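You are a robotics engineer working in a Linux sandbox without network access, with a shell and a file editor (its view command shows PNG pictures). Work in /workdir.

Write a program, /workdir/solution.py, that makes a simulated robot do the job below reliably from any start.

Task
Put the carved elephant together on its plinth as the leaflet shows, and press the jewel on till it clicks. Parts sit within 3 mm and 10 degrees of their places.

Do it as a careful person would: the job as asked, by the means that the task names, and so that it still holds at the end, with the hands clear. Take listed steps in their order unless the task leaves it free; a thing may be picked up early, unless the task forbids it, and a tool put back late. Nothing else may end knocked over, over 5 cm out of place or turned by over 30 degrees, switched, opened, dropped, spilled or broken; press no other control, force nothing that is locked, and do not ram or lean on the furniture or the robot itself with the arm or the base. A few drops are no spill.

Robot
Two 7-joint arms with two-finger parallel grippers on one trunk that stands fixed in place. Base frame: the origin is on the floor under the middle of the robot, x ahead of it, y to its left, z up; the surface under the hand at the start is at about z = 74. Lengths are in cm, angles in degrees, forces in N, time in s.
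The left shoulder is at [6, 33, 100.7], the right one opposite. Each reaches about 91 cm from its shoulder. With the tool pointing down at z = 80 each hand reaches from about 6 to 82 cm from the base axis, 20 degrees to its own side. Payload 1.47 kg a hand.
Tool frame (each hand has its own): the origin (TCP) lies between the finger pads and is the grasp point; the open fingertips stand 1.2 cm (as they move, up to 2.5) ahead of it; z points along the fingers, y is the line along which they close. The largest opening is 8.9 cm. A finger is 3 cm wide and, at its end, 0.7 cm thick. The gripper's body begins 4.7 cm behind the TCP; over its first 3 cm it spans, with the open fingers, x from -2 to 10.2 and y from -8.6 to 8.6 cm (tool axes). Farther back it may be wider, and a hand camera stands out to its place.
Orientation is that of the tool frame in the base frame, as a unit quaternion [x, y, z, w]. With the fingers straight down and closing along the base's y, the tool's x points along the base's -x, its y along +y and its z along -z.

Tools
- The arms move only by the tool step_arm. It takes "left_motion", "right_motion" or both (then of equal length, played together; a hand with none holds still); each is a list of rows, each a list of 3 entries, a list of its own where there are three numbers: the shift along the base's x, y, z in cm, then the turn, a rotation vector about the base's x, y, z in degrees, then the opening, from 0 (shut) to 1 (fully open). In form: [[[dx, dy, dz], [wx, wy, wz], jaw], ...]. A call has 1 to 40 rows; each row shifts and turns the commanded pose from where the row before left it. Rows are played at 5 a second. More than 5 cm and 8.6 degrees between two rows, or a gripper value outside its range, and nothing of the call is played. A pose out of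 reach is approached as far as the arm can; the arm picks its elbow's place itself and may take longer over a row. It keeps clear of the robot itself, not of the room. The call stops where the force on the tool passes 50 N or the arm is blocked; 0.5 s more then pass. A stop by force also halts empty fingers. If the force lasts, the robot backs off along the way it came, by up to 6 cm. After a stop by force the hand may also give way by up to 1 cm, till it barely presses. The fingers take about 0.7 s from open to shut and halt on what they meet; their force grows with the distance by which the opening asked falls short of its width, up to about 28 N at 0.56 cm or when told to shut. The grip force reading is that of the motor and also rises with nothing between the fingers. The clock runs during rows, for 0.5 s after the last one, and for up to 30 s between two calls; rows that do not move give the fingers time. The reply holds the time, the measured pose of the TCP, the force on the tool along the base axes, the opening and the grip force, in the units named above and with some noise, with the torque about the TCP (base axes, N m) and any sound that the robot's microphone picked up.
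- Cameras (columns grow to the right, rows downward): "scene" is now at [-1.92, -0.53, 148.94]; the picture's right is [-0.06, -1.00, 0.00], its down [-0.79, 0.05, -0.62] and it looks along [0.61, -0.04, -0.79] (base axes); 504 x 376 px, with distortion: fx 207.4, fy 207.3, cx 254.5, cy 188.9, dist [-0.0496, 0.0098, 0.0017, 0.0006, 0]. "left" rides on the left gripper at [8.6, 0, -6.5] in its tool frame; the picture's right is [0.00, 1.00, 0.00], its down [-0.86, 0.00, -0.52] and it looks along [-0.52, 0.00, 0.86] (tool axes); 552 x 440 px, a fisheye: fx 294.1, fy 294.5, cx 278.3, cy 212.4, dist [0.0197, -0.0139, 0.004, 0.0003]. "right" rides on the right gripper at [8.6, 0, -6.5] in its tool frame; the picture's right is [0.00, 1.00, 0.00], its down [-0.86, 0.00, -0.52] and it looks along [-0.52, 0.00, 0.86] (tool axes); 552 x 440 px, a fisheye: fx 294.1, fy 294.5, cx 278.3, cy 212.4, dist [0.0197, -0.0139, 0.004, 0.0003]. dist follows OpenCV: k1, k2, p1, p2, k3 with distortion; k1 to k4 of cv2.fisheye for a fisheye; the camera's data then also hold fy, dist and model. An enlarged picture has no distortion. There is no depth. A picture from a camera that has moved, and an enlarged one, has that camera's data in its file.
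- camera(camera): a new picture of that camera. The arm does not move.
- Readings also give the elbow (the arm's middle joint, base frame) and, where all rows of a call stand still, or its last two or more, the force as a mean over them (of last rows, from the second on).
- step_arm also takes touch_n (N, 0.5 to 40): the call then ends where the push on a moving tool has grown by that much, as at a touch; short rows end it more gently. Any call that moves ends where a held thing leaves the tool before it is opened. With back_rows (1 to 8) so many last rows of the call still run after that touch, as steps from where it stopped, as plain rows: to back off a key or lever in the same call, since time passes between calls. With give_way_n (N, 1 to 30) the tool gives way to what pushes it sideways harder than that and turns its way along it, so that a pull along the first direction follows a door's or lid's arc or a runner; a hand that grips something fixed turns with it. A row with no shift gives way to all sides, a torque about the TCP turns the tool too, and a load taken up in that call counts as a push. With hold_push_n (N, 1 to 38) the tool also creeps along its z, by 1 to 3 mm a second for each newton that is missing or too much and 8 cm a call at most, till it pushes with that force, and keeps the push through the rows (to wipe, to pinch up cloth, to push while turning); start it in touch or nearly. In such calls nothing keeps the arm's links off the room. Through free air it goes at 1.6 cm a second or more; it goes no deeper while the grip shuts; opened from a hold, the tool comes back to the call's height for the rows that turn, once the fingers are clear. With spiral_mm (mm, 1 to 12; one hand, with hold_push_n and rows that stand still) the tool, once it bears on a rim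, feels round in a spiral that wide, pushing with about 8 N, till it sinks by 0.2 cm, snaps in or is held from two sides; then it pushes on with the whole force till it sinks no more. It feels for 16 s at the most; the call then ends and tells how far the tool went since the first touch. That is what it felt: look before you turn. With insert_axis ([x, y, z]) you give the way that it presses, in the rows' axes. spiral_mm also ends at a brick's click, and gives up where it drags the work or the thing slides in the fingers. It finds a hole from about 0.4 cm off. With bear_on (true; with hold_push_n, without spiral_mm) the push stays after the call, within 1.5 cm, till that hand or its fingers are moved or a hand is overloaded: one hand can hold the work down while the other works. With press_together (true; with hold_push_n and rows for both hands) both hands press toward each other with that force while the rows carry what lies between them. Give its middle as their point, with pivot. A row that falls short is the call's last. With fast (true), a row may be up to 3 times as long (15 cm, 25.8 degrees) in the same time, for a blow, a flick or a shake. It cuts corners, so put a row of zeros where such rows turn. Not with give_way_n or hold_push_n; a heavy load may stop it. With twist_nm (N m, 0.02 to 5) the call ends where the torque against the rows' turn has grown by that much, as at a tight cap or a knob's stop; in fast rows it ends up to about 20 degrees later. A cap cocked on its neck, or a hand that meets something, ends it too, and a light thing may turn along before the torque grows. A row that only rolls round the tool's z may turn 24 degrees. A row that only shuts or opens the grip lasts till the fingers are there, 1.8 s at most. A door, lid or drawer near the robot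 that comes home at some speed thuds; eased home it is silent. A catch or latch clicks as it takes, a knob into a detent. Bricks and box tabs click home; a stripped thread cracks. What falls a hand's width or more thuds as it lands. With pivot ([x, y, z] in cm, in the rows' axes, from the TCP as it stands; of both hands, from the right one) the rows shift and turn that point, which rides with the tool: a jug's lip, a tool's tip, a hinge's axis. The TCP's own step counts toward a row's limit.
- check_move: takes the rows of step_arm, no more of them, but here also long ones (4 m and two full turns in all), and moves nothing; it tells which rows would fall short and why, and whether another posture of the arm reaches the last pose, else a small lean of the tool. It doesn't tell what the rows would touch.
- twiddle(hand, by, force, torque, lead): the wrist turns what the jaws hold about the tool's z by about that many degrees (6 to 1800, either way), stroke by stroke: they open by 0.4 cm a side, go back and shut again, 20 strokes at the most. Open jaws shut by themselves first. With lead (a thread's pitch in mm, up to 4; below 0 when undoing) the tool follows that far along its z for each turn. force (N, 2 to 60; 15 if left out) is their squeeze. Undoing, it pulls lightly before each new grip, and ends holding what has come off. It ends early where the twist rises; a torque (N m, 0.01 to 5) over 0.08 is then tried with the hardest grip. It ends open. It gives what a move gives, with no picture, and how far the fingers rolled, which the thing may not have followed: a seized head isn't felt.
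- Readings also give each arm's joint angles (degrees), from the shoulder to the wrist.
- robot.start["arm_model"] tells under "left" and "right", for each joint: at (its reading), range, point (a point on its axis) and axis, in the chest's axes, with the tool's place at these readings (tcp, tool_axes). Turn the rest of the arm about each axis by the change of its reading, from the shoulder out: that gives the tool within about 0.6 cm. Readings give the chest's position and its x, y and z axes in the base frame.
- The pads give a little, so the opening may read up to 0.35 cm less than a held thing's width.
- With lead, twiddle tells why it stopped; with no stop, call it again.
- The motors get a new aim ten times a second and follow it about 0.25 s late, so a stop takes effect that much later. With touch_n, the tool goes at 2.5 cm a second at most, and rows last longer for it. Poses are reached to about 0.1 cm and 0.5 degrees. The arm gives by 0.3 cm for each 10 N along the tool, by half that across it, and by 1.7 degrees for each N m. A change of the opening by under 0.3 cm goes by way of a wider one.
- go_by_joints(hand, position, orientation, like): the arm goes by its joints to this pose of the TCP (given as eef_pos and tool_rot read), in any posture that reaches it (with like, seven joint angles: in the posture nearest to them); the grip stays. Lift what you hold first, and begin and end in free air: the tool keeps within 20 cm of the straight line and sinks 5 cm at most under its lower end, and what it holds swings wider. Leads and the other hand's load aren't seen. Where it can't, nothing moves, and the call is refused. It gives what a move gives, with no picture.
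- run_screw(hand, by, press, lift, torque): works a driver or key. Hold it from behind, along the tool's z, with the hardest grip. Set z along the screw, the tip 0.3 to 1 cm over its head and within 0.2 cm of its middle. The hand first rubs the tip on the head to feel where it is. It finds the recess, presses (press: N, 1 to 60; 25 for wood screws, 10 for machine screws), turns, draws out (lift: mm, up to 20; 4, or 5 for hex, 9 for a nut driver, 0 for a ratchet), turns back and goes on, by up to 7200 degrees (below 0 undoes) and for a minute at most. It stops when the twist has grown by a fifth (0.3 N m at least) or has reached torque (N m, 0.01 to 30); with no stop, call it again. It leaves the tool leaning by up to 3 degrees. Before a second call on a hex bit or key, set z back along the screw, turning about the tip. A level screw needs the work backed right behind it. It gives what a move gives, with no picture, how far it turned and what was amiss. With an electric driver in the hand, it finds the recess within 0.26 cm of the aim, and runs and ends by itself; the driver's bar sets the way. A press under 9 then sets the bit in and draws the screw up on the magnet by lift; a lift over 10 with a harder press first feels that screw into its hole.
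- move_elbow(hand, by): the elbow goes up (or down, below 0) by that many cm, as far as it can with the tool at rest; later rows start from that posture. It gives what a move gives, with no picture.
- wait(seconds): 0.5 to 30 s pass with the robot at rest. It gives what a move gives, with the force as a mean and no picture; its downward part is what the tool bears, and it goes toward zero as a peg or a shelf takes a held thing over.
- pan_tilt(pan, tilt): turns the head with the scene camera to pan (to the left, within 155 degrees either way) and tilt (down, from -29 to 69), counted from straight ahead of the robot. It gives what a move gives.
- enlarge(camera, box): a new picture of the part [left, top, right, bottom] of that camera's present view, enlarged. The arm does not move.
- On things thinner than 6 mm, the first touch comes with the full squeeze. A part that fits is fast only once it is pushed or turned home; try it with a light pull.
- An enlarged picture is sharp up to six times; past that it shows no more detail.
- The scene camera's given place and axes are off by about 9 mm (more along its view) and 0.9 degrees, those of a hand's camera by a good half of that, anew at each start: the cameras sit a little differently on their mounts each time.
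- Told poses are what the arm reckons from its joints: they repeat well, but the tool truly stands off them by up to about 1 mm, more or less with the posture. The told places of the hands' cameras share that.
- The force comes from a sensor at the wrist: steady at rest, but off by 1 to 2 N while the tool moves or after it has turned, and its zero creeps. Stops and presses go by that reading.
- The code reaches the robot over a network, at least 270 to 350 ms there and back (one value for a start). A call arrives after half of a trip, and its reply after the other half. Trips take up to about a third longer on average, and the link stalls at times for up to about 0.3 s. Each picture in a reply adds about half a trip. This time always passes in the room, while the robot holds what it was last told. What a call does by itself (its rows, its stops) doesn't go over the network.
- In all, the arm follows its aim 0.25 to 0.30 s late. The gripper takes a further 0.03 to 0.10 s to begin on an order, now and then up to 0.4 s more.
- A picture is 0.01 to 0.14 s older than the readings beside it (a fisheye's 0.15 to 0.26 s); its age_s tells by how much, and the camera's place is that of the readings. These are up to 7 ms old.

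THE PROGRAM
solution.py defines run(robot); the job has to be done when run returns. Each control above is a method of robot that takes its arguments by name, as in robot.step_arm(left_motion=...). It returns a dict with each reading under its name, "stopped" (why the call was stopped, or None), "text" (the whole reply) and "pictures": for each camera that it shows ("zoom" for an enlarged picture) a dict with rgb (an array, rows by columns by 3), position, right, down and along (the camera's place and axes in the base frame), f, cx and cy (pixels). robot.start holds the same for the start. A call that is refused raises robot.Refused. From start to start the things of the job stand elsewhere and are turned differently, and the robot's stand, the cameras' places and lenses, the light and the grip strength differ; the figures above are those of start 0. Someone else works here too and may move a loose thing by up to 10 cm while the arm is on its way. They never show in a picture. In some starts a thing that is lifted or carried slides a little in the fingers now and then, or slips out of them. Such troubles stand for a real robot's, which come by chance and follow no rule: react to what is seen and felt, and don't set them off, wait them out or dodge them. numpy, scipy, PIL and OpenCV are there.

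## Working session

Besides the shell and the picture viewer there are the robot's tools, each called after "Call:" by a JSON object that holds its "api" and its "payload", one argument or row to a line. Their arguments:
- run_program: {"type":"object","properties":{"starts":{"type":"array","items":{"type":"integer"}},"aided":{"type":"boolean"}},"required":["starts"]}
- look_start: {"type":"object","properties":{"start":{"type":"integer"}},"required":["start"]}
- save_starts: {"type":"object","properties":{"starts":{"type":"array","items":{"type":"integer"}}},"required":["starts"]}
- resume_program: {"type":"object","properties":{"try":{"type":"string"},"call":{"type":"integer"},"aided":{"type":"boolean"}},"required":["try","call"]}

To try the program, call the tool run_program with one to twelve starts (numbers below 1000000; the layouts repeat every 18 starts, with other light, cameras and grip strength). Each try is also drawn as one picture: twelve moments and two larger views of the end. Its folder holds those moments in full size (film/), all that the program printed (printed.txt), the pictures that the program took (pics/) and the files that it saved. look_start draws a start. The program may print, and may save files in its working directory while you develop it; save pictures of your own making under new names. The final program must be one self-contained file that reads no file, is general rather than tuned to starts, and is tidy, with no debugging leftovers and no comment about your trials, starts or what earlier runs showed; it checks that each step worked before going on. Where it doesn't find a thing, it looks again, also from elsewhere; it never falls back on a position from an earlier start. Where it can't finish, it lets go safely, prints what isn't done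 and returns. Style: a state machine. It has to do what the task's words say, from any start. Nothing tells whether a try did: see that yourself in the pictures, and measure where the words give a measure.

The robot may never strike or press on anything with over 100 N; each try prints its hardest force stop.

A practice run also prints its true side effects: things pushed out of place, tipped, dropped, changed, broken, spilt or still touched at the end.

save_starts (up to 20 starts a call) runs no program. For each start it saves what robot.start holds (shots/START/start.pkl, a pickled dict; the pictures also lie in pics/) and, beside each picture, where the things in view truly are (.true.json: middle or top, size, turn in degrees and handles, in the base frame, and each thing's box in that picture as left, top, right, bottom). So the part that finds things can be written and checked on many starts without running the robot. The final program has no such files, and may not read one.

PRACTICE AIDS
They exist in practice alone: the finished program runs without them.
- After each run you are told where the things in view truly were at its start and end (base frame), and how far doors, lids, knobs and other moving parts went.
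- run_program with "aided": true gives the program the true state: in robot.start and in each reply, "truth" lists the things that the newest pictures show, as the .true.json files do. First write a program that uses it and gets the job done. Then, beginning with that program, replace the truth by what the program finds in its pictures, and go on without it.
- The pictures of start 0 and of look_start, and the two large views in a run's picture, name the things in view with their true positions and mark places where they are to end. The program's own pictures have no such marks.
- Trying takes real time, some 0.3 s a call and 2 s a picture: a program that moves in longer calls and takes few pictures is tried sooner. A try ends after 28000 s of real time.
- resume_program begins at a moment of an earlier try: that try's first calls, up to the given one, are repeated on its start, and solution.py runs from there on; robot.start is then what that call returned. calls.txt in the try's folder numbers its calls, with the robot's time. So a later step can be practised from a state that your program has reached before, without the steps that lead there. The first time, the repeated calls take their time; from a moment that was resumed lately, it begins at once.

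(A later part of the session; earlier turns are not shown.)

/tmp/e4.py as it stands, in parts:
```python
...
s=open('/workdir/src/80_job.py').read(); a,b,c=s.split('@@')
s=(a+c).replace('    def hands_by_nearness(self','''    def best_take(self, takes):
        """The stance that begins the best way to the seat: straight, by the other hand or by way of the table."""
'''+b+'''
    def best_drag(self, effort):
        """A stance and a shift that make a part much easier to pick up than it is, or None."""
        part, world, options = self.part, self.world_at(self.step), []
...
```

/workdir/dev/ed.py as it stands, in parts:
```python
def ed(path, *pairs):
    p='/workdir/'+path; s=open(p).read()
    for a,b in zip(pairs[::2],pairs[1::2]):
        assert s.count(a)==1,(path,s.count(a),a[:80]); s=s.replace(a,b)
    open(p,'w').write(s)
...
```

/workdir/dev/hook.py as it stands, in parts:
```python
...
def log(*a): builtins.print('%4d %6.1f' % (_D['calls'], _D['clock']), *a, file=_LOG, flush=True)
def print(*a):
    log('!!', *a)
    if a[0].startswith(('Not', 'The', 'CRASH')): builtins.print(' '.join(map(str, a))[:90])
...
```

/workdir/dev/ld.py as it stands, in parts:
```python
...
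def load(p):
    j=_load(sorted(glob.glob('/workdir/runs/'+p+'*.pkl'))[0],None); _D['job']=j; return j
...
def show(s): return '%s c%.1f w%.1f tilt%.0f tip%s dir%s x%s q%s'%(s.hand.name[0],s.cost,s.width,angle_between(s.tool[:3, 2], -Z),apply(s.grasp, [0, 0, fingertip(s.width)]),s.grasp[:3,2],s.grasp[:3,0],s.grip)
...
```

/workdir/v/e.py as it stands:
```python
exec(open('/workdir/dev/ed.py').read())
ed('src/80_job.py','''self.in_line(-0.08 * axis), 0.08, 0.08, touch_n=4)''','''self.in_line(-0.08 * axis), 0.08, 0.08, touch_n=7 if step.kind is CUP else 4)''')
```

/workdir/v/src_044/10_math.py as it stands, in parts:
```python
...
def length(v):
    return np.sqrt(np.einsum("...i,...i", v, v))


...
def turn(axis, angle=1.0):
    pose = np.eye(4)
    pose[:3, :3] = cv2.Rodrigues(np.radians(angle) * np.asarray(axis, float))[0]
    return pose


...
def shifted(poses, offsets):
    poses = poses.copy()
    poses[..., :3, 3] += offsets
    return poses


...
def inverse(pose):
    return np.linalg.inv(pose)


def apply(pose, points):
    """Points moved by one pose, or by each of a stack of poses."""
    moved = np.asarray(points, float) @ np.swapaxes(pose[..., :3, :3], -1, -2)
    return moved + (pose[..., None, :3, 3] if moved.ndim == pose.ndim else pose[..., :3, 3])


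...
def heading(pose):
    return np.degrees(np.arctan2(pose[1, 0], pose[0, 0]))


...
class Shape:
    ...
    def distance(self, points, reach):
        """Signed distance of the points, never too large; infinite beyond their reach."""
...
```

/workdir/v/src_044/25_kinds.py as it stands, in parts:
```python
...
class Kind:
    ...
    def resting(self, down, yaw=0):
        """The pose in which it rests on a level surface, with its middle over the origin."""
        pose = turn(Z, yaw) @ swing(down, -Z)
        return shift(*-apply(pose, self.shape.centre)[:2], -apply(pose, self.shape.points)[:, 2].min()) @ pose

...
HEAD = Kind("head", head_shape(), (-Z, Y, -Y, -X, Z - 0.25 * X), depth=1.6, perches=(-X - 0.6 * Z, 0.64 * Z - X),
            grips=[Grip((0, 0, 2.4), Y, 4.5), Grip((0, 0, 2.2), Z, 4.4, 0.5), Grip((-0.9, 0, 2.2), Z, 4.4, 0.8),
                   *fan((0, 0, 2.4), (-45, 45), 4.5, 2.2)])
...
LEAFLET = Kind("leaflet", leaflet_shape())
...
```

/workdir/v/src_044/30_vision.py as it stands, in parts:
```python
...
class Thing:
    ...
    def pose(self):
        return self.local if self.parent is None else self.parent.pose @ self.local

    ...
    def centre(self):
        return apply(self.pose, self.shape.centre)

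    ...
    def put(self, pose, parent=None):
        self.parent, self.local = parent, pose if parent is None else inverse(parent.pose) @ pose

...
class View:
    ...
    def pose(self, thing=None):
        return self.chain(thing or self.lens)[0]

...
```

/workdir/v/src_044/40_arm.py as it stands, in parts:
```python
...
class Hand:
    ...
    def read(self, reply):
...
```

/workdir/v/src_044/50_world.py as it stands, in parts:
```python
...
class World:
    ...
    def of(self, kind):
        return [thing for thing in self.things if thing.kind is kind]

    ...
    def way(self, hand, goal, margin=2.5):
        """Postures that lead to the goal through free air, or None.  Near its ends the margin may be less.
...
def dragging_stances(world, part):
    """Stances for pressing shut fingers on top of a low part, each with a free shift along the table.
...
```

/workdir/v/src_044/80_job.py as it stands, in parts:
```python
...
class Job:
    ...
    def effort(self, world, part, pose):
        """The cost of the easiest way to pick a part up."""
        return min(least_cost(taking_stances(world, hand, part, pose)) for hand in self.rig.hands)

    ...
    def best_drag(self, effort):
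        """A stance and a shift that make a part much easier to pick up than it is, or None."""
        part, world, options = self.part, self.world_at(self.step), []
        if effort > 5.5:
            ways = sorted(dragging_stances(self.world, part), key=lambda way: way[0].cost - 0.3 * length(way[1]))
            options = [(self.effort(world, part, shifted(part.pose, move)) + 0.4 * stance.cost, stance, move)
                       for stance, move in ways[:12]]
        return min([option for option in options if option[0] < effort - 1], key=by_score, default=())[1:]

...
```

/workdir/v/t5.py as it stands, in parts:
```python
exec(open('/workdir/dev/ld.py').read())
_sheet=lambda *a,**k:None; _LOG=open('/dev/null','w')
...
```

Call:
{"api": "run_program", "payload": {
  "starts": [269,270,271,272,273,274,275,276]
}}

```text
start 269: the program ran to its end; ended at 1680 s after 882 calls; force stops 0; side effects: none; picture: runs/044_start269/film.png
truly, at the start (base frame, cm): oval plinth middle [56.2, -7.7, 74.9], turned 151.0 degrees; elephant leg middle [52.5, 24.0, 77.2], turned -146.0 degrees; elephant leg middle [44.4, 7.5, 77.2], turned 27.0 degrees; elephant leg middle [75.6, 26.2, 77.2], turned 142.0 degrees; elephant leg middle [38.3, 34.8, 77.2], turned 148.0 degrees; elephant body middle [38.8, 24.9, 77.9], turned -34.0 degrees; elephant head middle [54.7, -27.1, 77.0], turned -118.0 degrees; elephant ear middle [45.7, -26.2, 78.1], turned 89.0 degrees; elephant ear middle [45.6, -32.8, 78.1], turned 89.0 degrees; elephant tail middle [58.0, -33.9, 74.5], turned -92.0 degrees; wooden tusk middle [54.0, -40.2, 75.7], turned -99.0 degrees; wooden tusk middle [58.9, -40.9, 75.7], turned -99.0 degrees; saddle middle [39.6, -2.2, 76.2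], turned 33.0 degrees; lotus cup middle [34.0, -15.0, 75.5], turned -168.0 degrees; flame jewel middle [32.1, -28.2, 75.7], turned -55.0 degrees; ear holder middle [45.5, -32.8, 76.6], turned -91.0 degrees
truly, at the end (base frame, cm): oval plinth middle [56.2, -7.7, 74.9], turned 151.0 degrees; elephant leg middle [52.9, -7.6, 78.0], turned -69.0 degrees; elephant leg middle [59.6, -7.9, 78.0], turned 89.0 degrees; elephant leg middle [54.4, -4.9, 78.0], turned -156.0 degrees; elephant leg middle [58.1, -10.5, 78.0], turned 165.0 degrees; elephant body middle [54.6, -6.8, 84.3], turned 151.0 degrees; elephant head middle [47.5, -2.9, 85.6], turned 151.0 degrees; elephant ear middle [50.7, -1.9, 85.8], turned -30.0 degrees; elephant ear middle [48.4, -6.2, 85.8], turned 151.0 degrees; elephant tail middle [60.9, -10.2, 84.2], turned 151.0 degrees; wooden tusk middle [44.7, -4.3, 83.6], turned -90.0 degrees; wooden tusk middle [47.2, 0.2, 83.6], turned 31.0 degrees; saddle middle [56.3, -7.7, 85.1], turned -29.0 degrees; lotus cup middle [56.3, -7.7, 88.8], turned -29.0 degrees; flame jewel middle [56.3, -7.7, 91.1], turned -23.0 degrees; ear holder middle [45.5, -32.8, 76.6], turned -91.0 degrees
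left tusk: the part is not where it was
cup: its square hole is not in line with the peg; turning it on by a petal
cup: its square hole is not in line with the peg; turning it on by a petal
The elephant is together and the jewel has clicked.

start 270: the program ran to its end; ended at 1913 s after 1031 calls; force stops 0; side effects: none; picture: runs/044_start270/film.png
truly, at the start (base frame, cm): oval plinth middle [60.6, -2.1, 74.9], turned -1.0 degrees; elephant leg middle [55.6, 11.7, 77.2], turned 141.0 degrees; elephant leg middle [59.4, 16.5, 77.2], turned 169.0 degrees; elephant leg middle [62.8, -14.4, 77.2], turned -49.0 degrees; elephant leg middle [60.7, 11.0, 77.2], turned -166.0 degrees; elephant body middle [48.9, 24.2, 77.9], turned 111.0 degrees; elephant head middle [68.2, -27.1, 77.0], turned -102.0 degrees; elephant ear middle [57.4, -25.4, 78.1], turned 79.0 degrees; elephant ear middle [56.2, -31.9, 78.1], turned 79.0 degrees; elephant tail middle [64.2, -9.3, 74.5], turned -76.0 degrees; wooden tusk middle [75.4, -42.6, 75.7], turned -115.0 degrees; wooden tusk middle [80.0, -44.8, 75.7], turned -115.0 degrees; saddle middle [43.0, -18.4, 76.2], turned 26.0 degrees; lotus cup middle [52.6, -13.0, 75.5], turned 96.0 degrees; flame jewel middle [45.7, 3.3, 75.7], turned -39.0 degrees; ear holder middle [56.1, -31.9, 76.6], turned -101.0 degrees
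truly, at the end (base frame, cm): oval plinth middle [60.6, -2.1, 74.9], turned -1.0 degrees; elephant leg middle [63.6, -3.6, 78.0], turned -27.0 degrees; elephant leg middle [63.6, -0.6, 78.0], turned 121.0 degrees; elephant leg middle [57.6, -0.5, 78.0], turned 68.0 degrees; elephant leg middle [57.6, -3.6, 78.0], turned -124.0 degrees; elephant body middle [58.8, -2.0, 84.3], turned 179.0 degrees; elephant head middle [50.7, -1.8, 85.6], turned 179.0 degrees; elephant ear middle [53.0, 0.6, 85.8], turned -2.0 degrees; elephant ear middle [52.9, -4.3, 85.8], turned 179.0 degrees; elephant tail middle [65.9, -2.2, 84.2], turned 179.0 degrees; wooden tusk middle [48.9, 0.8, 83.6], turned 60.0 degrees; wooden tusk middle [48.8, -4.3, 83.7], turned -62.0 degrees; saddle middle [60.7, -2.1, 85.1], turned -1.0 degrees; lotus cup middle [60.7, -2.1, 88.8], turned -1.0 degrees; flame jewel middle [60.7, -2.1, 91.1], turned 21.0 degrees; ear holder middle [56.1, -31.9, 76.6], turned -101.0 degrees
head: the head slipped out of the fingers
left tusk: the left arm has no free way
left tusk: the left arm has no free way
left tusk: the left arm has no free way
left tusk: the left arm has no free way
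left tusk: the left arm has no free way
left tusk: the left arm has no free way
left tusk: the left arm has no free way
left tusk: the left arm has no free way
left tusk: the left arm has no free way
left tusk: the left arm has no free way
left tusk: the left arm has no free way
jewel: the jewel slipped out of the fingers
The elephant is together and the jewel has clicked.

start 271: the program ran to its end; ended at 1702 s after 910 calls; force stops 0; side effects: none; picture: runs/044_start271/film.png
truly, at the start (base frame, cm): oval plinth middle [65.5, -5.4, 74.9], turned 179.0 degrees; elephant leg middle [57.3, 17.0, 77.2], turned -148.0 degrees; elephant leg middle [60.5, 11.0, 77.2], turned 15.0 degrees; elephant leg middle [79.2, 27.2, 77.2], turned -46.0 degrees; elephant leg middle [41.8, -8.5, 77.2], turned 78.0 degrees; elephant body middle [52.0, 30.5, 77.9], turned 93.0 degrees; elephant head middle [67.8, -18.0, 77.0], turned -82.0 degrees; elephant ear middle [49.7, -19.6, 78.1], turned 122.0 degrees; elephant ear middle [53.3, -25.2, 78.1], turned 122.0 degrees; elephant tail middle [85.7, -39.0, 74.5], turned 45.0 degrees; wooden tusk middle [65.9, -41.4, 75.7], turned -102.0 degrees; wooden tusk middle [70.8, -42.4, 75.7], turned -102.0 degrees; saddle middle [42.8, -0.5, 76.2], turned -119.0 degrees; lotus cup middle [49.2, 11.4, 75.5], turned 28.0 degrees; flame jewel middle [51.5, -4.1, 75.7], turned -93.0 degrees; ear holder middle [53.2, -25.2, 76.6], turned -58.0 degrees
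truly, at the end (base frame, cm): oval plinth middle [65.5, -5.4, 74.9], turned 179.0 degrees; elephant leg middle [68.5, -4.0, 78.0], turned -179.0 degrees; elephant leg middle [62.4, -6.8, 78.0], turned 28.0 degrees; elephant leg middle [62.5, -3.8, 78.0], turned -152.0 degrees; elephant leg middle [68.5, -7.0, 78.0], turned 122.0 degrees; elephant body middle [63.6, -5.4, 84.3], turned 179.0 degrees; elephant head middle [55.5, -5.2, 85.6], turned 179.0 degrees; elephant ear middle [57.8, -7.7, 85.8], turned 179.0 degrees; elephant ear middle [57.9, -2.8, 85.8], turned -2.0 degrees; elephant tail middle [70.8, -5.6, 84.2], turned 179.0 degrees; wooden tusk middle [53.7, -7.7, 83.6], turned 118.0 degrees; wooden tusk middle [53.8, -2.5, 83.6], turned -120.0 degrees; saddle middle [65.6, -5.5, 85.1], turned 179.0 degrees; lotus cup middle [65.6, -5.5, 88.8], turned 89.0 degrees; flame jewel middle [65.6, -5.5, 91.1], turned -19.0 degrees; ear holder middle [53.2, -25.2, 76.6], turned -58.0 degrees
cup: its square hole is not in line with the peg; turning it on by a petal
The elephant is together and the jewel has clicked.

start 272: the program ran to its end; ended at 1492 s after 810 calls; force stops 0; side effects: none; picture: runs/044_start272/film.png
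truly, at the start (base frame, cm): oval plinth middle [54.4, -8.0, 74.9], turned -176.0 degrees; elephant leg middle [51.4, 24.8, 77.2], turned -9.0 degrees; elephant leg middle [72.1, 11.0, 77.2], turned 140.0 degrees; elephant leg middle [40.0, 13.2, 77.2], turned 0.0 degrees; elephant leg middle [42.3, 3.9, 77.2], turned -92.0 degrees; elephant body middle [51.4, 11.0, 77.9], turned 92.0 degrees; elephant head middle [61.1, -28.8, 77.0], turned -78.0 degrees; elephant ear middle [43.5, -28.0, 78.1], turned 97.0 degrees; elephant ear middle [44.3, -34.6, 78.1], turned 97.0 degrees; elephant tail middle [37.4, -46.8, 74.5], turned 178.0 degrees; wooden tusk middle [57.1, -49.2, 75.7], turned -81.0 degrees; wooden tusk middle [62.0, -48.4, 75.7], turned -81.0 degrees; saddle middle [38.6, -7.6, 76.2], turned 5.0 degrees; lotus cup middle [33.8, -18.2, 75.5], turned -40.0 degrees; flame jewel middle [34.1, -31.9, 75.7], turned 178.0 degrees; ear holder middle [44.2, -34.6, 76.6], turned -83.0 degrees
truly, at the end (base frame, cm): oval plinth middle [54.5, -8.0, 74.9], turned -176.0 degrees; elephant leg middle [51.6, -9.7, 78.0], turned 159.0 degrees; elephant leg middle [51.4, -6.7, 78.0], turned 39.0 degrees; elephant leg middle [57.6, -9.4, 78.0], turned -71.0 degrees; elephant leg middle [57.4, -6.3, 78.0], turned 32.0 degrees; elephant body middle [52.6, -8.2, 84.3], turned -177.0 degrees; elephant head middle [44.5, -8.6, 85.6], turned -177.0 degrees; elephant ear middle [47.1, -10.9, 85.8], turned -176.0 degrees; elephant ear middle [46.7, -6.1, 85.8], turned 3.0 degrees; elephant tail middle [59.8, -7.7, 84.2], turned -177.0 degrees; wooden tusk middle [42.9, -11.3, 83.6], turned -58.0 degrees; wooden tusk middle [42.6, -6.2, 83.7], turned 64.0 degrees; saddle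 middle [54.5, -8.0, 85.1], turned -177.0 degrees; lotus cup middle [54.5, -8.0, 88.8], turned 93.0 degrees; flame jewel middle [54.5, -8.0, 91.1], turned -163.0 degrees; ear holder middle [44.2, -34.6, 76.6], turned -83.0 degrees
The elephant is together and the jewel has clicked.

start 273: the program ran to its end; ended at 1821 s after 911 calls; force stops 0; side effects: none; picture: runs/044_start273/film.png
truly, at the start (base frame, cm): oval plinth middle [66.9, -4.1, 74.9], turned 61.0 degrees; elephant leg middle [82.0, 28.9, 77.2], turned 116.0 degrees; elephant leg middle [52.8, 7.2, 77.2], turned -172.0 degrees; elephant leg middle [84.5, 34.1, 77.2], turned 136.0 degrees; elephant leg middle [42.3, -4.8, 77.2], turned 158.0 degrees; elephant body middle [46.5, 18.9, 77.9], turned -14.0 degrees; elephant head middle [66.4, -26.0, 77.0], turned -129.0 degrees; elephant ear middle [44.8, -23.7, 78.1], turned 112.0 degrees; elephant ear middle [47.2, -29.8, 78.1], turned 112.0 degrees; elephant tail middle [59.7, -46.6, 74.5], turned 69.0 degrees; wooden tusk middle [76.0, -34.9, 75.7], turned -105.0 degrees; wooden tusk middle [80.8, -36.2, 75.7], turned -105.0 degrees; saddle middle [60.4, 23.0, 76.2], turned 145.0 degrees; lotus cup middle [61.3, 10.9, 75.5], turned 143.0 degrees; flame jewel middle [50.6, -10.1, 75.7], turned 94.0 degrees; ear holder middle [47.2, -29.8, 76.6], turned -68.0 degrees
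truly, at the end (base frame, cm): oval plinth middle [66.9, -4.1, 74.9], turned 61.0 degrees; elephant leg middle [64.1, -5.9, 78.0], turned 88.0 degrees; elephant leg middle [69.7, -2.2, 78.0], turned 145.0 degrees; elephant leg middle [67.0, -0.7, 78.0], turned 108.0 degrees; elephant leg middle [66.7, -7.4, 78.0], turned 129.0 degrees; elephant body middle [65.9, -5.7, 84.3], turned -119.0 degrees; elephant head middle [62.0, -12.8, 85.6], turned -119.0 degrees; elephant ear middle [65.2, -11.9, 85.8], turned -119.0 degrees; elephant ear middle [61.0, -9.5, 85.8], turned 60.0 degrees; elephant tail middle [69.5, 0.6, 84.2], turned -119.0 degrees; wooden tusk middle [63.4, -15.6, 83.6], turned 1.0 degrees; wooden tusk middle [58.8, -13.2, 83.6], turned 125.0 degrees; saddle middle [66.9, -4.0, 85.1], turned 61.0 degrees; lotus cup middle [66.9, -4.0, 88.8], turned 151.0 degrees; flame jewel middle [66.9, -4.0, 91.1], turned -145.0 degrees; ear holder middle [47.1, -29.9, 76.6], turned -68.0 degrees
cup: the fingers did not get hold of the cup
The elephant is together and the jewel has clicked.

start 274: the program ran to its end; ended at 996 s after 588 calls; force stops 0; side effects: none; picture: runs/044_start274/film.png
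truly, at the start (base frame, cm): oval plinth middle [62.8, -5.9, 74.9], turned -81.0 degrees; elephant leg middle [80.4, 36.0, 77.2], turned 68.0 degrees; elephant leg middle [47.0, 18.0, 77.2], turned -100.0 degrees; elephant leg middle [47.4, 23.2, 77.2], turned 44.0 degrees; elephant leg middle [65.9, 10.8, 77.2], turned 100.0 degrees; elephant body middle [62.3, 23.6, 78.0], turned -105.0 degrees; elephant head middle [74.0, -22.5, 77.0], turned -104.0 degrees; elephant ear middle [60.2, -27.6, 78.1], turned 94.0 degrees; elephant ear middle [60.7, -34.2, 78.1], turned 94.0 degrees; elephant tail middle [68.9, -11.0, 75.1], turned 179.0 degrees; wooden tusk middle [83.0, -33.5, 75.7], turned -64.0 degrees; wooden tusk middle [87.5, -31.3, 75.7], turned -64.0 degrees; saddle middle [50.1, -1.9, 76.2], turned 55.0 degrees; lotus cup middle [49.7, -17.5, 75.5], turned -54.0 degrees; flame jewel middle [52.2, -23.7, 75.7], turned 28.0 degrees; ear holder middle [60.7, -34.2, 76.6], turned -86.0 degrees
truly, at the end (base frame, cm): oval plinth middle [62.8, -5.9, 74.9], turned -81.0 degrees; elephant leg middle [60.8, -3.2, 78.0], turned 62.0 degrees; elephant leg middle [64.7, -8.6, 78.0], turned 74.0 degrees; elephant leg middle [61.8, -9.1, 78.0], turned 66.0 degrees; elephant leg middle [63.8, -2.7, 78.0], turned 108.0 degrees; elephant body middle [62.4, -4.0, 84.3], turned 99.0 degrees; elephant head middle [79.3, -8.1, 76.2], turned 77.0 degrees; elephant ear middle [60.2, -27.6, 78.1], turned 94.0 degrees; elephant ear middle [60.7, -34.2, 78.1], turned 94.0 degrees; elephant tail middle [48.8, -1.7, 74.5], turned 121.0 degrees; wooden tusk middle [83.0, -33.5, 75.7], turned -64.0 degrees; saddle middle [62.7, -5.9, 85.1], turned 99.0 degrees; lotus cup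 middle [49.7, -17.5, 75.5], turned -54.0 degrees; flame jewel middle [52.2, -23.7, 75.7], turned 28.0 degrees
head: the head slipped out of the fingers
head: neither hand can get at the part
head: neither hand can get at the part
head: neither hand can get at the part
head: neither hand can get at the part
head: neither hand can get at the part
head: neither hand can get at the part
head: neither hand can get at the part
head: neither hand can get at the part
head: neither hand can get at the part
head: neither hand can get at the part
head: neither hand can get at the part
head: neither hand can get at the part
head: neither hand can get at the part
head: neither hand can get at the part
head: neither hand can get at the part
Not done: head, left tusk, right tusk, left ear, right ear, tail, cup, jewel

start 275: the program ran to its end; ended at 1465 s after 822 calls; force stops 0; side effects: none; picture: runs/044_start275/film.png
truly, at the start (base frame, cm): oval plinth middle [69.3, -18.6, 74.9], turned 21.0 degrees; elephant leg middle [61.7, -5.5, 77.2], turned -121.0 degrees; elephant leg middle [61.3, 9.1, 77.2], turned -151.0 degrees; elephant leg middle [68.8, -3.7, 77.2], turned 40.0 degrees; elephant leg middle [87.5, 14.7, 77.2], turned 39.0 degrees; elephant body middle [52.3, -3.6, 77.9], turned -85.0 degrees; elephant head middle [74.5, -35.9, 77.0], turned -112.0 degrees; elephant ear middle [61.2, -35.7, 78.1], turned 94.0 degrees; elephant ear middle [61.7, -42.3, 78.1], turned 94.0 degrees; elephant tail middle [62.7, -27.1, 74.5], turned 137.0 degrees; wooden tusk middle [76.2, -47.0, 75.7], turned -99.0 degrees; wooden tusk middle [81.2, -47.8, 75.7], turned -99.0 degrees; saddle middle [61.1, 19.0, 76.2], turned -92.0 degrees;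 lotus cup middle [47.4, -37.2, 75.5], turned -120.0 degrees; flame jewel middle [69.5, -51.4, 75.7], turned 50.0 degrees; leg holder middle [74.0, 13.0, 75.0], turned -90.0 degrees
truly, at the end (base frame, cm): oval plinth middle [69.3, -18.6, 74.9], turned 21.0 degrees; elephant leg middle [71.5, -16.1, 78.0], turned 155.0 degrees; elephant leg middle [72.6, -18.9, 78.0], turned -85.0 degrees; elephant leg middle [67.0, -21.1, 78.0], turned 60.0 degrees; elephant leg middle [65.9, -18.3, 78.0], turned -14.0 degrees; elephant body middle [67.5, -19.3, 84.3], turned -158.0 degrees; elephant head middle [60.0, -22.4, 85.6], turned -158.0 degrees; elephant ear middle [63.1, -23.8, 85.8], turned -157.0 degrees; elephant ear middle [61.2, -19.3, 85.8], turned 22.0 degrees; elephant tail middle [74.2, -16.6, 84.2], turned -158.0 degrees; wooden tusk middle [59.3, -25.5, 83.7], turned 143.0 degrees; wooden tusk middle [57.4, -20.7, 83.7], turned 81.0 degrees; saddle middle [69.3, -18.6, 85.1], turned -158.0 degrees; lotus cup middle [69.3, -18.6, 88.8], turned -68.0 degrees; flame jewel middle [69.3, -18.6, 91.1], turned -21.0 degrees
The elephant is together and the jewel has clicked.

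start 276: the program ran to its end; ended at 1545 s after 867 calls; force stops 0; side effects: none; picture: runs/044_start276/film.png
truly, at the start (base frame, cm): oval plinth middle [46.3, -4.0, 74.9], turned 177.0 degrees; elephant leg middle [41.1, 10.7, 77.2], turned -137.0 degrees; elephant leg middle [35.1, 12.6, 77.2], turned 49.0 degrees; elephant leg middle [52.3, 31.0, 77.2], turned 161.0 degrees; elephant leg middle [59.2, -8.6, 77.2], turned 69.0 degrees; elephant body middle [49.7, 11.8, 78.0], turned -91.0 degrees; elephant head middle [62.2, -30.8, 77.0], turned -89.0 degrees; elephant ear middle [47.2, -30.4, 78.1], turned 97.0 degrees; elephant ear middle [48.0, -36.9, 78.1], turned 97.0 degrees; elephant tail middle [64.3, -12.2, 74.5], turned 141.0 degrees; wooden tusk middle [64.2, -41.4, 75.7], turned -81.0 degrees; wooden tusk middle [69.1, -40.6, 75.7], turned -81.0 degrees; saddle middle [31.8, 4.9, 76.2], turned -23.0 degrees; lotus cup middle [34.5, -13.9, 75.5], turned 20.0 degrees; flame jewel middle [38.3, -34.3, 75.7], turned 153.0 degrees; leg holder middle [59.0, 18.0, 75.0], turned -90.0 degrees
truly, at the end (base frame, cm): oval plinth middle [46.3, -4.0, 74.9], turned 177.0 degrees; elephant leg middle [49.4, -2.7, 78.0], turned -21.0 degrees; elephant leg middle [49.2, -5.7, 78.0], turned -104.0 degrees; elephant leg middle [43.2, -5.4, 78.0], turned -97.0 degrees; elephant leg middle [43.4, -2.3, 78.0], turned 171.0 degrees; elephant body middle [44.5, -3.9, 84.3], turned 176.0 degrees; elephant head middle [36.4, -3.3, 85.6], turned 176.0 degrees; elephant ear middle [38.5, -5.9, 85.8], turned 176.0 degrees; elephant ear middle [38.9, -1.0, 85.8], turned -4.0 degrees; elephant tail middle [51.6, -4.5, 84.2], turned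 176.0 degrees; wooden tusk middle [34.4, -5.7, 83.6], turned -66.0 degrees; wooden tusk middle [34.8, -0.6, 83.6], turned 56.0 degrees; saddle middle [46.4, -4.0, 85.1], turned -5.0 degrees; lotus cup middle [46.3, -4.0, 88.8], turned 176.0 degrees; flame jewel middle [46.3, -4.0, 91.1], turned 134.0 degrees; ear holder middle [47.9, -36.9, 76.6], turned -83.0 degrees
cup: its square hole is not in line with the peg; turning it on by a petal
cup: its square hole is not in line with the peg; turning it on by a petal
The elephant is together and the jewel has clicked.
```

```bash
cd /workdir; python3 - <<'E'
import glob,cv2,numpy as np,os
fs=sorted(glob.glob('runs/044_start274/pics/*_zoom.png'),key=lambda f:int(os.path.basename(f).split('_')[0]))
ims=[cv2.resize(cv2.imread(f),(400,300)) for f in fs[-6:]]
cv2.imwrite('v/a.png',np.vstack([np.hstack(ims[:3]),np.hstack(ims[3:])])); print(fs[-6:])
E
sed -n '/^class Stances/,$p' src/50_world.py; grep -n "^HEAD = " -A8 src/25_kinds.py; grep -n "def leaflet_shape" -A10 src/20_models.py
```

```text
['runs/044_start274/pics/627_zoom.png', 'runs/044_start274/pics/628_zoom.png', 'runs/044_start274/pics/629_zoom.png', 'runs/044_start274/pics/630_zoom.png', 'runs/044_start274/pics/631_zoom.png', 'runs/044_start274/pics/635_zoom.png']
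class Stances:
    """The stances of one hand for each grasp and each of some poses of a part, examined only when needed.

    The empty hand comes and goes along its fingers.  The part comes and goes along its outlet, and upward beyond.
    """
    BACK_OFF, LIFT, GRAZE = 7.0, 5.0, -0.05

    def __init__(self, world, hand, part, grasps, poses, outlet):
        self.world, self.hand, self.part = world, hand, part
        self.grasps, self.poses, self.outlet = grasps, poses, outlet
        self.costs = np.array([self.estimate(pose @ grasps.tools) for pose in poses]).T
        self.examined = np.isinf(self.costs)
        self.postures = {}

    def estimate(self, tools):
        rise = tools[:, 2, :3]
        bottom = (tools[:, 2, 3] + rise[:, 2] * fingertip(self.grasps.widths) - 1.5 * np.abs(rise[:, 0])
                  - (opening_for(self.grasps.widths) / 2 + 0.5) * np.abs(rise[:, 1]))
        stretch = self.hand.arm.stretch(tools)
        possible = (rise[:, 2] < 0.1) & (bottom > self.world.table.pose[2, 3] - 0.05) & (stretch < Arm.LONGEST)
        across = np.maximum(0, -10 - tools[:, 1, 3] * np.sign(self.hand.arm.shoulder[1]))
        costs = 0.8 * (1 + rise[:, 2]) + 0.2 * (1 - rise[:, 0]) + 0.15 * across
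        for failed in self.hand.mishaps:
            costs += np.maximum(0, 4 - length(((tools - failed) * (4, 4, 4, 1)).reshape(-1, 16)))
        return np.where(possible, costs, np.inf)

    def examine(self, rows):
        """Works out the true cost of the most promising stance for each of the grasps."""
        columns = self.costs[rows].argmin(1)
        fresh = ~self.examined[rows, columns]
        rows, columns = rows[fresh], columns[fresh]
        self.examined[rows, columns] = True
        tools = self.poses[columns] @ self.grasps.tools[rows]
        widths = self.grasps.widths[rows]
        shut, opened = (carried(tools, gripper_balls(opening)) for opening in (widths, opening_for(widths)))
        moves = [(opened, 0.12 * back, -back * tools[:, :3, 2]) for back in (0, 1.5, 3.5, self.BACK_OFF)]
        way_out = [*np.linspace(0, self.outlet, 2 + int(length(self.outlet) / 3.3)),
                   self.outlet + self.LIFT / 2 * Z, self.outlet + self.LIFT * Z]
        moves += [(shut, max(0.15, 0.06 * length(move)), np.tile(move, (len(rows), 1))) for move in way_out]
        gaps = np.ones(len(rows))
        for grippers, margin, move in moves:
            live = np.flatnonzero(gaps >= self.GRAZE)
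            moved = grippers[live] + np.insert(move[live], 3, 0, axis=1)[:, None]
            gaps[live] = np.minimum(gaps[live], self.world.clearance(moved, [self.part], 1.4, feeling=True) - margin)
        self.costs[rows, columns] += np.interp(gaps, (self.GRAZE, 0.15, 0.5), (10, 1.8, 0), left=np.inf)

        rows, columns, tools = (values[gaps >= self.GRAZE] for values in (rows, columns, tools))
        parked = self.hand.other.balls(REST_POSTURE[None])[0]
        postures, costs = self.world.postures(self.hand, tools, parked)
        back, up = self.BACK_OFF + self.grasps.spare, self.LIFT + self.grasps.spare
        for end in (tools @ shift(0, 0, -back), shifted(tools, self.outlet + up * Z)):
            live = np.flatnonzero(np.isfinite(costs))
            ends, changes = self.hand.arm.follow(end[live], postures[live])
            free = self.world.arm_clearance(self.hand, ends, parked, links_only=True) > 1
            costs[live] += np.where(free & (changes < 50), 0, np.inf)
        self.costs[rows, columns] += costs
        self.postures.update(zip(zip(rows, columns), postures))

    def proven(self, rows):
        return np.where(self.examined[rows], self.costs[rows], np.inf)

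    def stance(self, row):
        column, grasps = self.proven(row).argmin(), self.grasps
        return Stance(self.hand, self.poses[column], grasps.tools[row], grasps.widths[row],
                      self.postures[row, column], self.costs[row, column] + grasps.costs[row], grasps.grips[row])


def taking_stances(world, hand, part, pose):
    return Stances(world, hand, part, grasps_of(part.kind), pose @ part.kind.spins, 2 * Z)


def cheapest(tables, among=True, count=1):
    """The numbers of so many grasps, among some or all, that do about best in all the tables of stances."""
    rows = np.flatnonzero(np.isfinite(tables[0].costs).any(1) & among)
    if not len(rows):
        return rows
    own = tables[0].grasps.costs[rows]
    for patience in itertools.count(0.0, 0.15):
        hoped = own + sum(table.costs[rows].min(1) for table in tables)
        proven = own + sum(table.proven(rows).min(1) for table in tables)
        best = np.argsort(proven)[:count]
        pending = np.flatnonzero((hoped < proven) & (hoped < proven[best[-1]] - patience))
        if not len(pending):
            return rows[best[np.isfinite(proven[best])]]
        batch = rows[pending[np.argsort(hoped[pending])[:200]]]
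        for table in tables:
            table.examine(batch)
            batch = batch[np.isfinite(table.costs[batch].min(1))]


def least_cost(table):
    return min([table.stance(row).cost for row in cheapest([table])], default=np.inf)


def assortment(table, count, varied=False):
    """The best few stances for each grip and, if they are to be varied, the best from each side."""
    grasps = table.grasps
    groups = [(grasps.grips == grip, count) for grip in np.unique(grasps.grips)]
    groups += [(among, 4) for among in grasps.by_side() if varied]
    return [table.stance(row) for group in groups for row in cheapest([table], *group)]


def direct_plans(takes, leaves):
    """The cost and the first stance of the best way, if any, to take and leave a part with one grasp."""
    return [(takes.stance(row).cost + leaves.stance(row).cost, takes.stance(row)) for row in cheapest([leaves, takes])]


def handover_pair(kind, givings, takings):
    """The best (cost, giver's stance, taker's grasp, taker's stance) that leave each other room, or None."""
    best = None
    spins = kind.spins[::max(1, len(kind.spins) // 8)]
    takings = [(stance, spin @ stance.grasp) for stance in takings for spin in spins]
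    if not givings or not takings:
        return None
    tools = np.array([grasp for _, grasp in takings])
    opened = gripper_balls([stance.opening for stance, _ in takings])
    opened[:, -len(PALM_BALLS):, 3] += 0.7
    costs = np.array([stance.cost for stance, _ in takings])
    for giving in sorted(givings, key=lambda stance: stance.cost):
        totals = giving.cost + costs + 0.5 * (1 + tools[:, :3, 2] @ giving.grasp[:3, 2])
        rows = np.flatnonzero((tools[:, :3, 2] @ giving.grasp[:3, 2] < 0.3) & (totals < (best[0] if best else np.inf)))
        gaps = np.ones(len(rows))
        for giver_back, taker_back in ((0, 0), (0, 2), (2, 0), (0, 5), (5, 0)):
            giver = carried(giving.grasp, gripper_balls([giving.opening])[0] - (0, 0, giver_back, 0))
            gaps = np.minimum(gaps, ball_gaps(carried(tools[rows], opened[rows] - (0, 0, taker_back, 0)), giver))
            rows, gaps = rows[gaps > 0.4], gaps[gaps > 0.4]
        for row, total in zip(rows, totals[rows] + 2 * (1 - gaps)):
            if best is None or total < best[0]:
                best = total, giving, tools[row], takings[row][0]
    return best


def relay_stances(hand, part, takings):
    """Stances in which a hand can hold a part only to pass it back for one of the other's takings."""
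    grasps = grasps_of(part.kind)
    for among in grasps.by_side():
        for row in sorted(np.flatnonzero(among), key=grasps.costs.item)[:6:2]:
            held = Stance(hand, part.pose, grasps.tools[row], grasps.widths[row], None, grasps.costs[row],
                          grasps.grips[row])
            pair = handover_pair(part.kind, [held], takings)
            if pair:
                yield replace(held, cost=pair[0] + 1)


def meeting(world, giver, grasp):
    """The posture in which a hand should offer its load, and the one in which the other should wait; or None."""
    taker = giver.other
    poses = np.tile(np.eye(4), (1500, 1, 1))
    poses[:, :3, :3] = Rotation.random(len(poses), random_state=0).as_matrix()
    poses[:, :3, 3] = world.front * X + np.random.default_rng(0).uniform((12, -25, 86), (28, 25, 104), (len(poses), 3))
    offers, takes = poses @ inverse(giver.load.local), poses @ grasp
    natural = sum((tools[:, :3, 2] * unit(poses[:, :3, 3] - hand.arm.shoulder - 25 * Z)).sum(1)
                  for hand, tools in ((giver, offers), (taker, takes)))
    rows = np.argsort(-natural)[:200]
    offers, takes = offers[rows], takes[rows]
    giving, giver_costs = world.postures(giver, offers, NO_BALLS)
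    taking, taker_costs = world.postures(taker, takes, NO_BALLS)
    waiting, advance = taker.arm.follow(takes @ shift(0, 0, -Stances.BACK_OFF), taking)
    leaving, retreat = giver.arm.follow(offers @ shift(0, 0, -Stances.BACK_OFF), giving)
    costs = giver_costs + taker_costs + (advance + retreat) / 50 + 0.06 * (poses[rows, 2, 3] - poses[rows, 0, 3])
    for row in np.argsort(costs)[:np.isfinite(costs).sum()]:
        stands = ((giver, np.array([giving[row], leaving[row]])), (taker, np.array([taking[row], waiting[row]])))
        bulks = [hand.balls(postures)[0, -hand.bulk:] for hand, postures in stands]
        if ball_gaps(*bulks) > 1 and all(world.arm_clearance(*stand, NO_BALLS).min() > 2.5 for stand in stands):
            return giving[row], waiting[row]
    return None


def slanted_tools(yaws, pitches, rolls):
    return np.array([turn(Z, yaw) @ turn(Y, 180 + pitch) @ turn(X, roll)
                     for yaw, pitch, roll in grid(yaws, pitches, rolls)])


def dragging_stances(world, part):
    """Stances for pressing shut fingers on top of a low part, each with a free shift along the table.

    They press behind the middle, or the part would tip over.
    """
    skin, table = apply(part.pose, part.shape.skin), world.table.pose
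    points = apply(part.pose, part.shape.points)
    top = points[points[:, 2] > points[:, 2].max() - 0.05].mean(0)
    if part.bottom > table[2, 3] + 0.9 or top[2] > table[2, 3] + 3.2:
        return
    tools = slanted_tools(range(0, 360, 30), range(-60, 61, 15), (-25, 0, 25))
    corners = np.sign(tools[:, 2, :3].round(3)) * (1.45, 0.35, fingertip(0))
    tools = shifted(tools, top + np.einsum("nij,nj->ni", tools[:, :3, :3], corners))
    for bearing, far in grid(range(0, 360, 30), (4, 8)):
        move = apply(turn(Z, bearing), far * X)
        gaps = world.clearance(np.insert(skin + np.linspace(0, move, 9)[:, None] + 0.5 * Z, 3, 0, axis=2), [part])
        inside = (TABLE_HALF - np.abs(apply(inverse(table), skin + move)))[:, :2].min()
        if gaps.min() > min(gaps[0], 0.4) - 0.1 and inside > 2.5:
            presses = Grasps(inverse(part.pose) @ shifted(tools, -0.2 * unit(move)), *np.zeros((3, len(tools))))
            for hand in world.hands:
                options = Stances(world, hand, part, presses, part.pose[None], move)
                yield from ((options.stance(row), move) for row in cheapest([options]))


def open_spots(world, hand, side):
    """Places on the table with room for a hand's load, first the handy ones near some y."""
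    part, table = hand.load, world.table.pose
    spots = apply(table, grid(np.arange(-24, 5, 2), np.arange(-30, 31, 2), [0]))
    skins = np.vstack([apply(thing.pose, thing.shape.skin) for thing in world.known(part)[1:]])
    room = (cdist(spots[:, :2], skins[:, :2]) - 0.3 * (skins[:, 2] - table[2, 3])).min(1)
    merits = (np.minimum(room, 7) - 0.12 * length((spots - (52, side, 0))[:, :2])
              - 0.3 * np.maximum(0, world.front + 16 - spots[:, 0]))
    merits[room < 0.7 * part.shape.radius] = -np.inf
    while np.isfinite(merits).any():
        spot = spots[merits.argmax()]
        merits[length(spots - spot) < 7] = -np.inf
        yield spot


def resting_stances(world, hand, side):
    """Stances for laying a hand's load on open table, each with the pose it will rest in."""
    part = hand.load
    gripper = carried(inverse(part.local), np.vstack(gripper_balls([hand.width, opening_for(hand.width)])))
    for spot, quarter in itertools.product(open_spots(world, hand, side), (0, 180, 90, 270)):
        rests = np.array([shift(*spot) @ part.kind.resting(down, quarter + yaw) @ spin for down in part.kind.rests
                          for yaw in (0, -30, 30) for spin in part.kind.spins])
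        drops = np.maximum(0, spot[2] + 0.15 - lowest(carried(rests, gripper)))
        rests, drops = (values[drops <= min(drops.min() + 0.05, 0.8)] for values in (rests, drops))
        if len(rests):
            options = Stances(world, hand, part, present_grasp(hand), shifted(rests, np.outer(drops, Z)), 2 * Z)
            if len(cheapest([options])):
                yield options.stance(0), rests[options.proven(0).argmin()]


def leaning_stances(world, hand, side):
    """The same for a load that cannot be laid flat as it is held: it is brought low, to settle by itself."""
    part = hand.load
    tools = slanted_tools(range(0, 360, 45), range(-60, 61, 20), range(-40, 41, 20))
    tools = shifted(tools, np.outer(0.1 - lowest(carried(tools, hand.tool_balls())), Z))
    heights = (tools @ part.local @ np.append(part.shape.centre, 1))[:, 2]
    for spot in open_spots(world, hand, side):
        poses = shifted(tools[heights <= np.quantile(heights, 0.25)], spot) @ part.local
        options = Stances(world, hand, part, present_grasp(hand), shifted(poses, 0.3 * Z), 2 * Z)
        if len(cheapest([options])):
            yield options.stance(0), poses[options.proven(0).argmin()]


68:HEAD = Kind("head", head_shape(), (-Z, Y, -Y, -X, Z - 0.25 * X), depth=1.6, perches=(-X - 0.6 * Z, 0.64 * Z - X),
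69-            grips=[Grip((0, 0, 2.4), Y, 4.5), Grip((0, 0, 2.2), Z, 4.4, 0.5), Grip((-0.9, 0, 2.2), Z, 4.4, 0.8),
70-                   *fan((0, 0, 2.4), (-45, 45), 4.5, 2.2)])
71-TUSK = Kind("tusk", tusk_shape(), (X,), ROUND, depth=1.1,
72-            grips=[*[Grip((0, 0, z), Y, width, cost, 0.4) for z, width, cost in
73-                     ((1.0, 0.85, 0), (1.45, 0.85, 0), (1.85, 0.8, 0.5), (2.3, 0.75, 1.5), (0.1, 0.86, 1))],
74-                   Grip((0, 0, 1.44), Z, 5.28, 0.5, 3)])
75-EAR = Kind("ear", ear_shape(), (X, -X), depth=1.0,
76-           perches=tuple(apply(turn(X, angle), Y) for angle in (-12, 17, 54, 84, 105, 222)),
142:def leaflet_shape():
143-    return Shape(("paper", apply(turn(Y, 26.0), box((0, 0.40), (-21.0, 21.0), (0, 29.7)))))
144-
145-
146-def table_shape():
147-    return Shape(("table", post((-3.5, *TABLE_HALF[:2]), (0, *TABLE_HALF[:2]))))
148-
149-
150-def finger_shape():
151-    """Its origin is in the plane of the pad, at the tip; y points outward."""
152-    return Shape(
```

View /workdir/v/a.png

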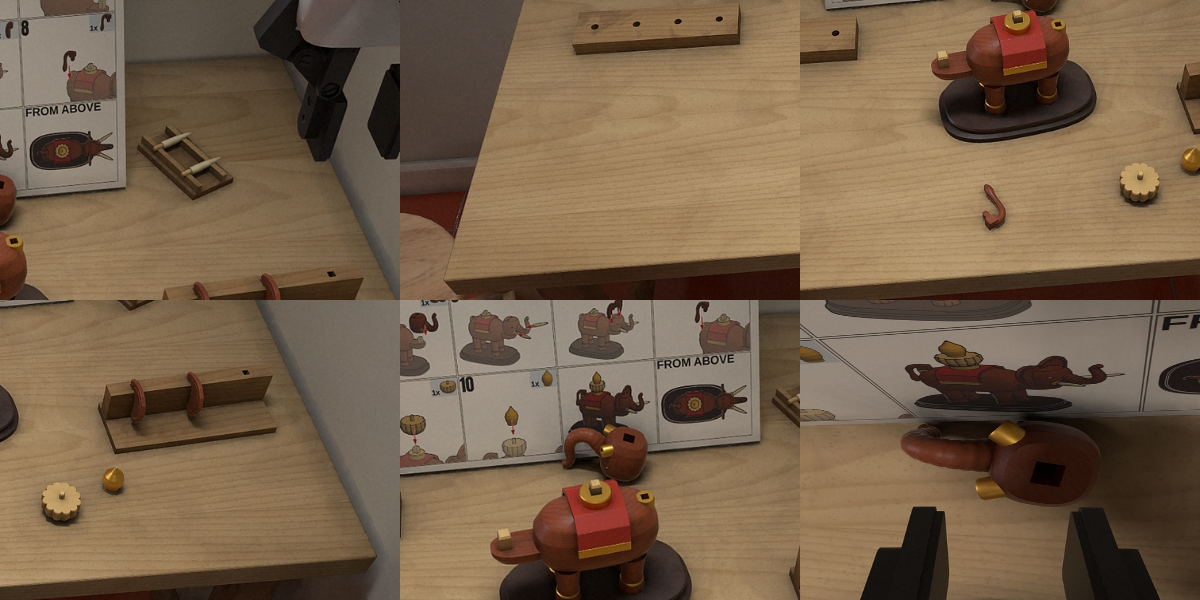

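```bash
cd /workdir; export OMP_NUM_THREADS=1 OPENBLAS_NUM_THREADS=1; grep "PLAN head" runs/037_start202/log.txt; python3 - <<'E'
exec(open('/workdir/dev/ed.py').read())
ed('src/50_world.py','''def dragging_stances(world, part):
    """Stances for pressing shut fingers on top of a low part, each with a free shift along the table.
''','''def dragging_stances(world, part, height):
    """Stances for pressing shut fingers on top of a part up to so high, each with a free shift along the table.
''','top[2] > table[2, 3] + 3.2:','top[2] > table[2, 3] + height:')
ed('src/80_job.py','''            ways = sorted(dragging_stances(self.world, part), key=lambda way: way[0].cost - 0.3 * length(way[1]))
''','''            ways = dragging_stances(self.world, part, 3.2 if np.isfinite(effort) else 5.5)
            ways = sorted(ways, key=lambda way: way[0].cost - 0.3 * length(way[1]))
''')
E
cat > /tmp/q.py <<'E'
exec(open('/workdir/dev/ld.py').read())
n=[int(l.split()[0]) for l in open('/workdir/runs/037_start202/log.txt') if 'PLAN head' in l][-1]
j=load('037_start202/s%04d_PLAN'%n); p=j.part; W=j.world
print(W.of(LEAFLET)[0].pose[:3,3],heading(W.of(LEAFLET)[0].pose), [s.name for s in j.steps if s.part])
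for down in HEAD.rests:
  for yaw in (77,-100,170):
    r=HEAD.resting(down,0); r=turn(Z,yaw-heading(r))@r; r=shifted(r,(np.array([79.3,-8.1,0])-apply(r,p.shape.centre))*(1,1,0)+W.table.pose[2,3]*Z)
    L=W.of(LEAFLET)[0]; gap=lambda r:L.shape.distance(apply(inverse(L.pose)@r,p.shape.skin),3).min()
    r=shifted(r,X*(gap(r)-0.1))
    p.put(r,W.table); t=time.time()
    e=j.effort(W,p,r); d=j.best_drag(e)
    print(np.round(down,1),yaw,p.centre.round(1),'effort %.1f'%e, d and (show(d[0])[:24],d[1].round(1),'then %.1f'%j.effort(W,p,shifted(r,d[1]))),'%.0fs'%(time.time()-t))
E
timeout 400 python3 /tmp/q.py
```

```text
 327  594.3 PLAN head (real 987 cpu 173)
[80.97 -4.07 74.39] 2.6919190140107587 ['plinth', 'leg 1', 'leg 2', 'leg 3', 'leg 4', 'body', 'saddle']
[-0. -0. -1.] 77 [79.1 -8.1 76.9] effort inf () 1s
[-0. -0. -1.] -100 [79.  -8.1 76.9] effort inf () 0s
[-0. -0. -1.] 170 [79.  -8.1 76.9] effort inf () 0s
[0. 1. 0.] 77 [79.  -8.1 76.2] effort inf ('r c1.9 w0.0 tilt60 tip[ ', array([-4. , -6.9,  0. ]), 'then 0.8') 5s
[0. 1. 0.] -100 [79.2 -8.1 76.2] effort inf ('r c0.3 w0.0 tilt30 tip[ ', array([-4. , -6.9,  0. ]), 'then 0.9') 5s
[0. 1. 0.] 170 [79.  -8.1 76.2] effort inf ('r c0.3 w0.0 tilt30 tip[ ', array([-4. ,  6.9,  0. ]), 'then 0.9') 6s
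[-0. -1. -0.] 77 [79.  -8.1 76.2] effort 6.7 () 0s
[-0. -1. -0.] -100 [79.  -8.1 76.2] effort inf ('r c1.8 w0.0 tilt29 tip[0', array([-4. , -6.9,  0. ]), 'then 1.0') 4s
[-0. -1. -0.] 170 [79.  -8.1 76.2] effort inf ('r c0.3 w0.0 tilt30 tip[0', array([-6.9, -4. ,  0. ]), 'then 0.8') 5s
[-1. -0. -0.] 77 [79.  -8.1 78.2] effort 9.4 () 0s
[-1. -0. -0.] -100 [79.4 -8.1 78.2] effort 10.8 () 0s
[-1. -0. -0.] 170 [79.7 -8.1 78.2] effort 6.6 () 0s
[-0.2  0.   1. ] 77 [79.5 -8.1 76.2] effort inf ('r c0.3 w0.0 tilt30 tip[ ', array([-4. , -6.9,  0. ]), 'then 0.3') 4s
[-0.2  0.   1. ] -100 [79.  -8.1 76.2] effort inf ('r c0.3 w0.0 tilt30 tip[ ', array([-4. , -6.9,  0. ]), 'then 0.5') 4s
[-0.2  0.   1. ] 170 [79.  -8.1 76.2] effort inf ('r c0.3 w0.0 tilt30 tip[ ', array([-4. , -6.9,  0. ]), 'then 0.4') 4s
```

```bash
cd /workdir; python3 - <<'E'
import glob,json,os,numpy as np
d='runs/044_start270'
L=[l.split() for l in open(d+'/calls.txt')]
fs=sorted(glob.glob(d+'/pics/*_zoom.json'),key=lambda f:int(os.path.basename(f).split('_')[0]))
calls=[int(l[0]) for l in L if l[3]=='enlarge']
print(len(fs),len(calls))
F=dict(zip(calls[::-1],fs[::-1]))
out=[]
for l in L[400:640]:
    n=int(l[0])
    if l[3]=='enlarge':
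        if n in F:
            p=json.load(open(F[n]))['position']
            out.append('S' if p[2]>140 else '%d(%.0f,%.0f,%.0f)'%(n,*p))
        else: out.append('e')
    elif l[3]!='wait': out.append({'go_by_joints':'g','step_arm':'s'}[l[3]]+(str(n) if n%10==0 else ''))
print(' '.join(out))
E
grep -c "no free way" runs/03[3-8]_*/printed.txt | grep -v ":0"
```

```text
462 462
g g g 405(50,26,122) 406(56,-2,104) s 408(50,26,122) 409(56,-2,99) g410 412(67,13,90) 413(67,13,90) s s 416(67,13,90) 417(56,-2,96) g g s420 s 422(52,-2,102) g 425(47,-16,102) g S S S S S S S g 437(80,-48,97) s g 441(83,-46,91) s s s s 446(83,-46,91) S s g g450 g g g S 456(70,16,88) 457(53,1,103) s s s460 s s 463(68,9,88) S g g S S S S S S 474(68,9,88) S g S S S S S S 484(68,9,88) S S 487(68,9,88) g 490(77,-12,109) g g S S S S S S 500(68,9,88) S S 503(68,9,88) g 506(77,-12,109) g g g g510 s s s s S g 519(85,-40,97) g520 g g 524(81,-44,94) s s s s 529(84,-46,95) S S 532(84,-46,95) g 535(71,-11,90) g s g g g540 g g 544(50,26,96) 545(54,5,96) s s s s s550 551(52,20,97) S S 554(52,20,97) 555(53,1,103) g 558(56,-7,98) g g560 g g g 565(36,-8,89) s 567(36,-8,84) 568(50,-26,122) g g570 572(50,2,105) g g 576(64,-20,88) s s 579(38,-8,84) 580(64,-20,88) 581(38,-8,84) 582(64,-20,88) g g s s 587(34,-13,87) g g g590 g g g g g g g g g S S S S S S S 608(50,26,122) 609(50,-26,122) s610 g 613(60,8,90) s s s s s 619(60,8,90) g620 S 623(57,1,96) 624(50,-26,122) s S 627(57,1,91) 628(50,-26,122) g 631(42,-26,90) 632(42,-26,90) s s S 636(58,0,90) S 638(58,0,90) g s640
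```

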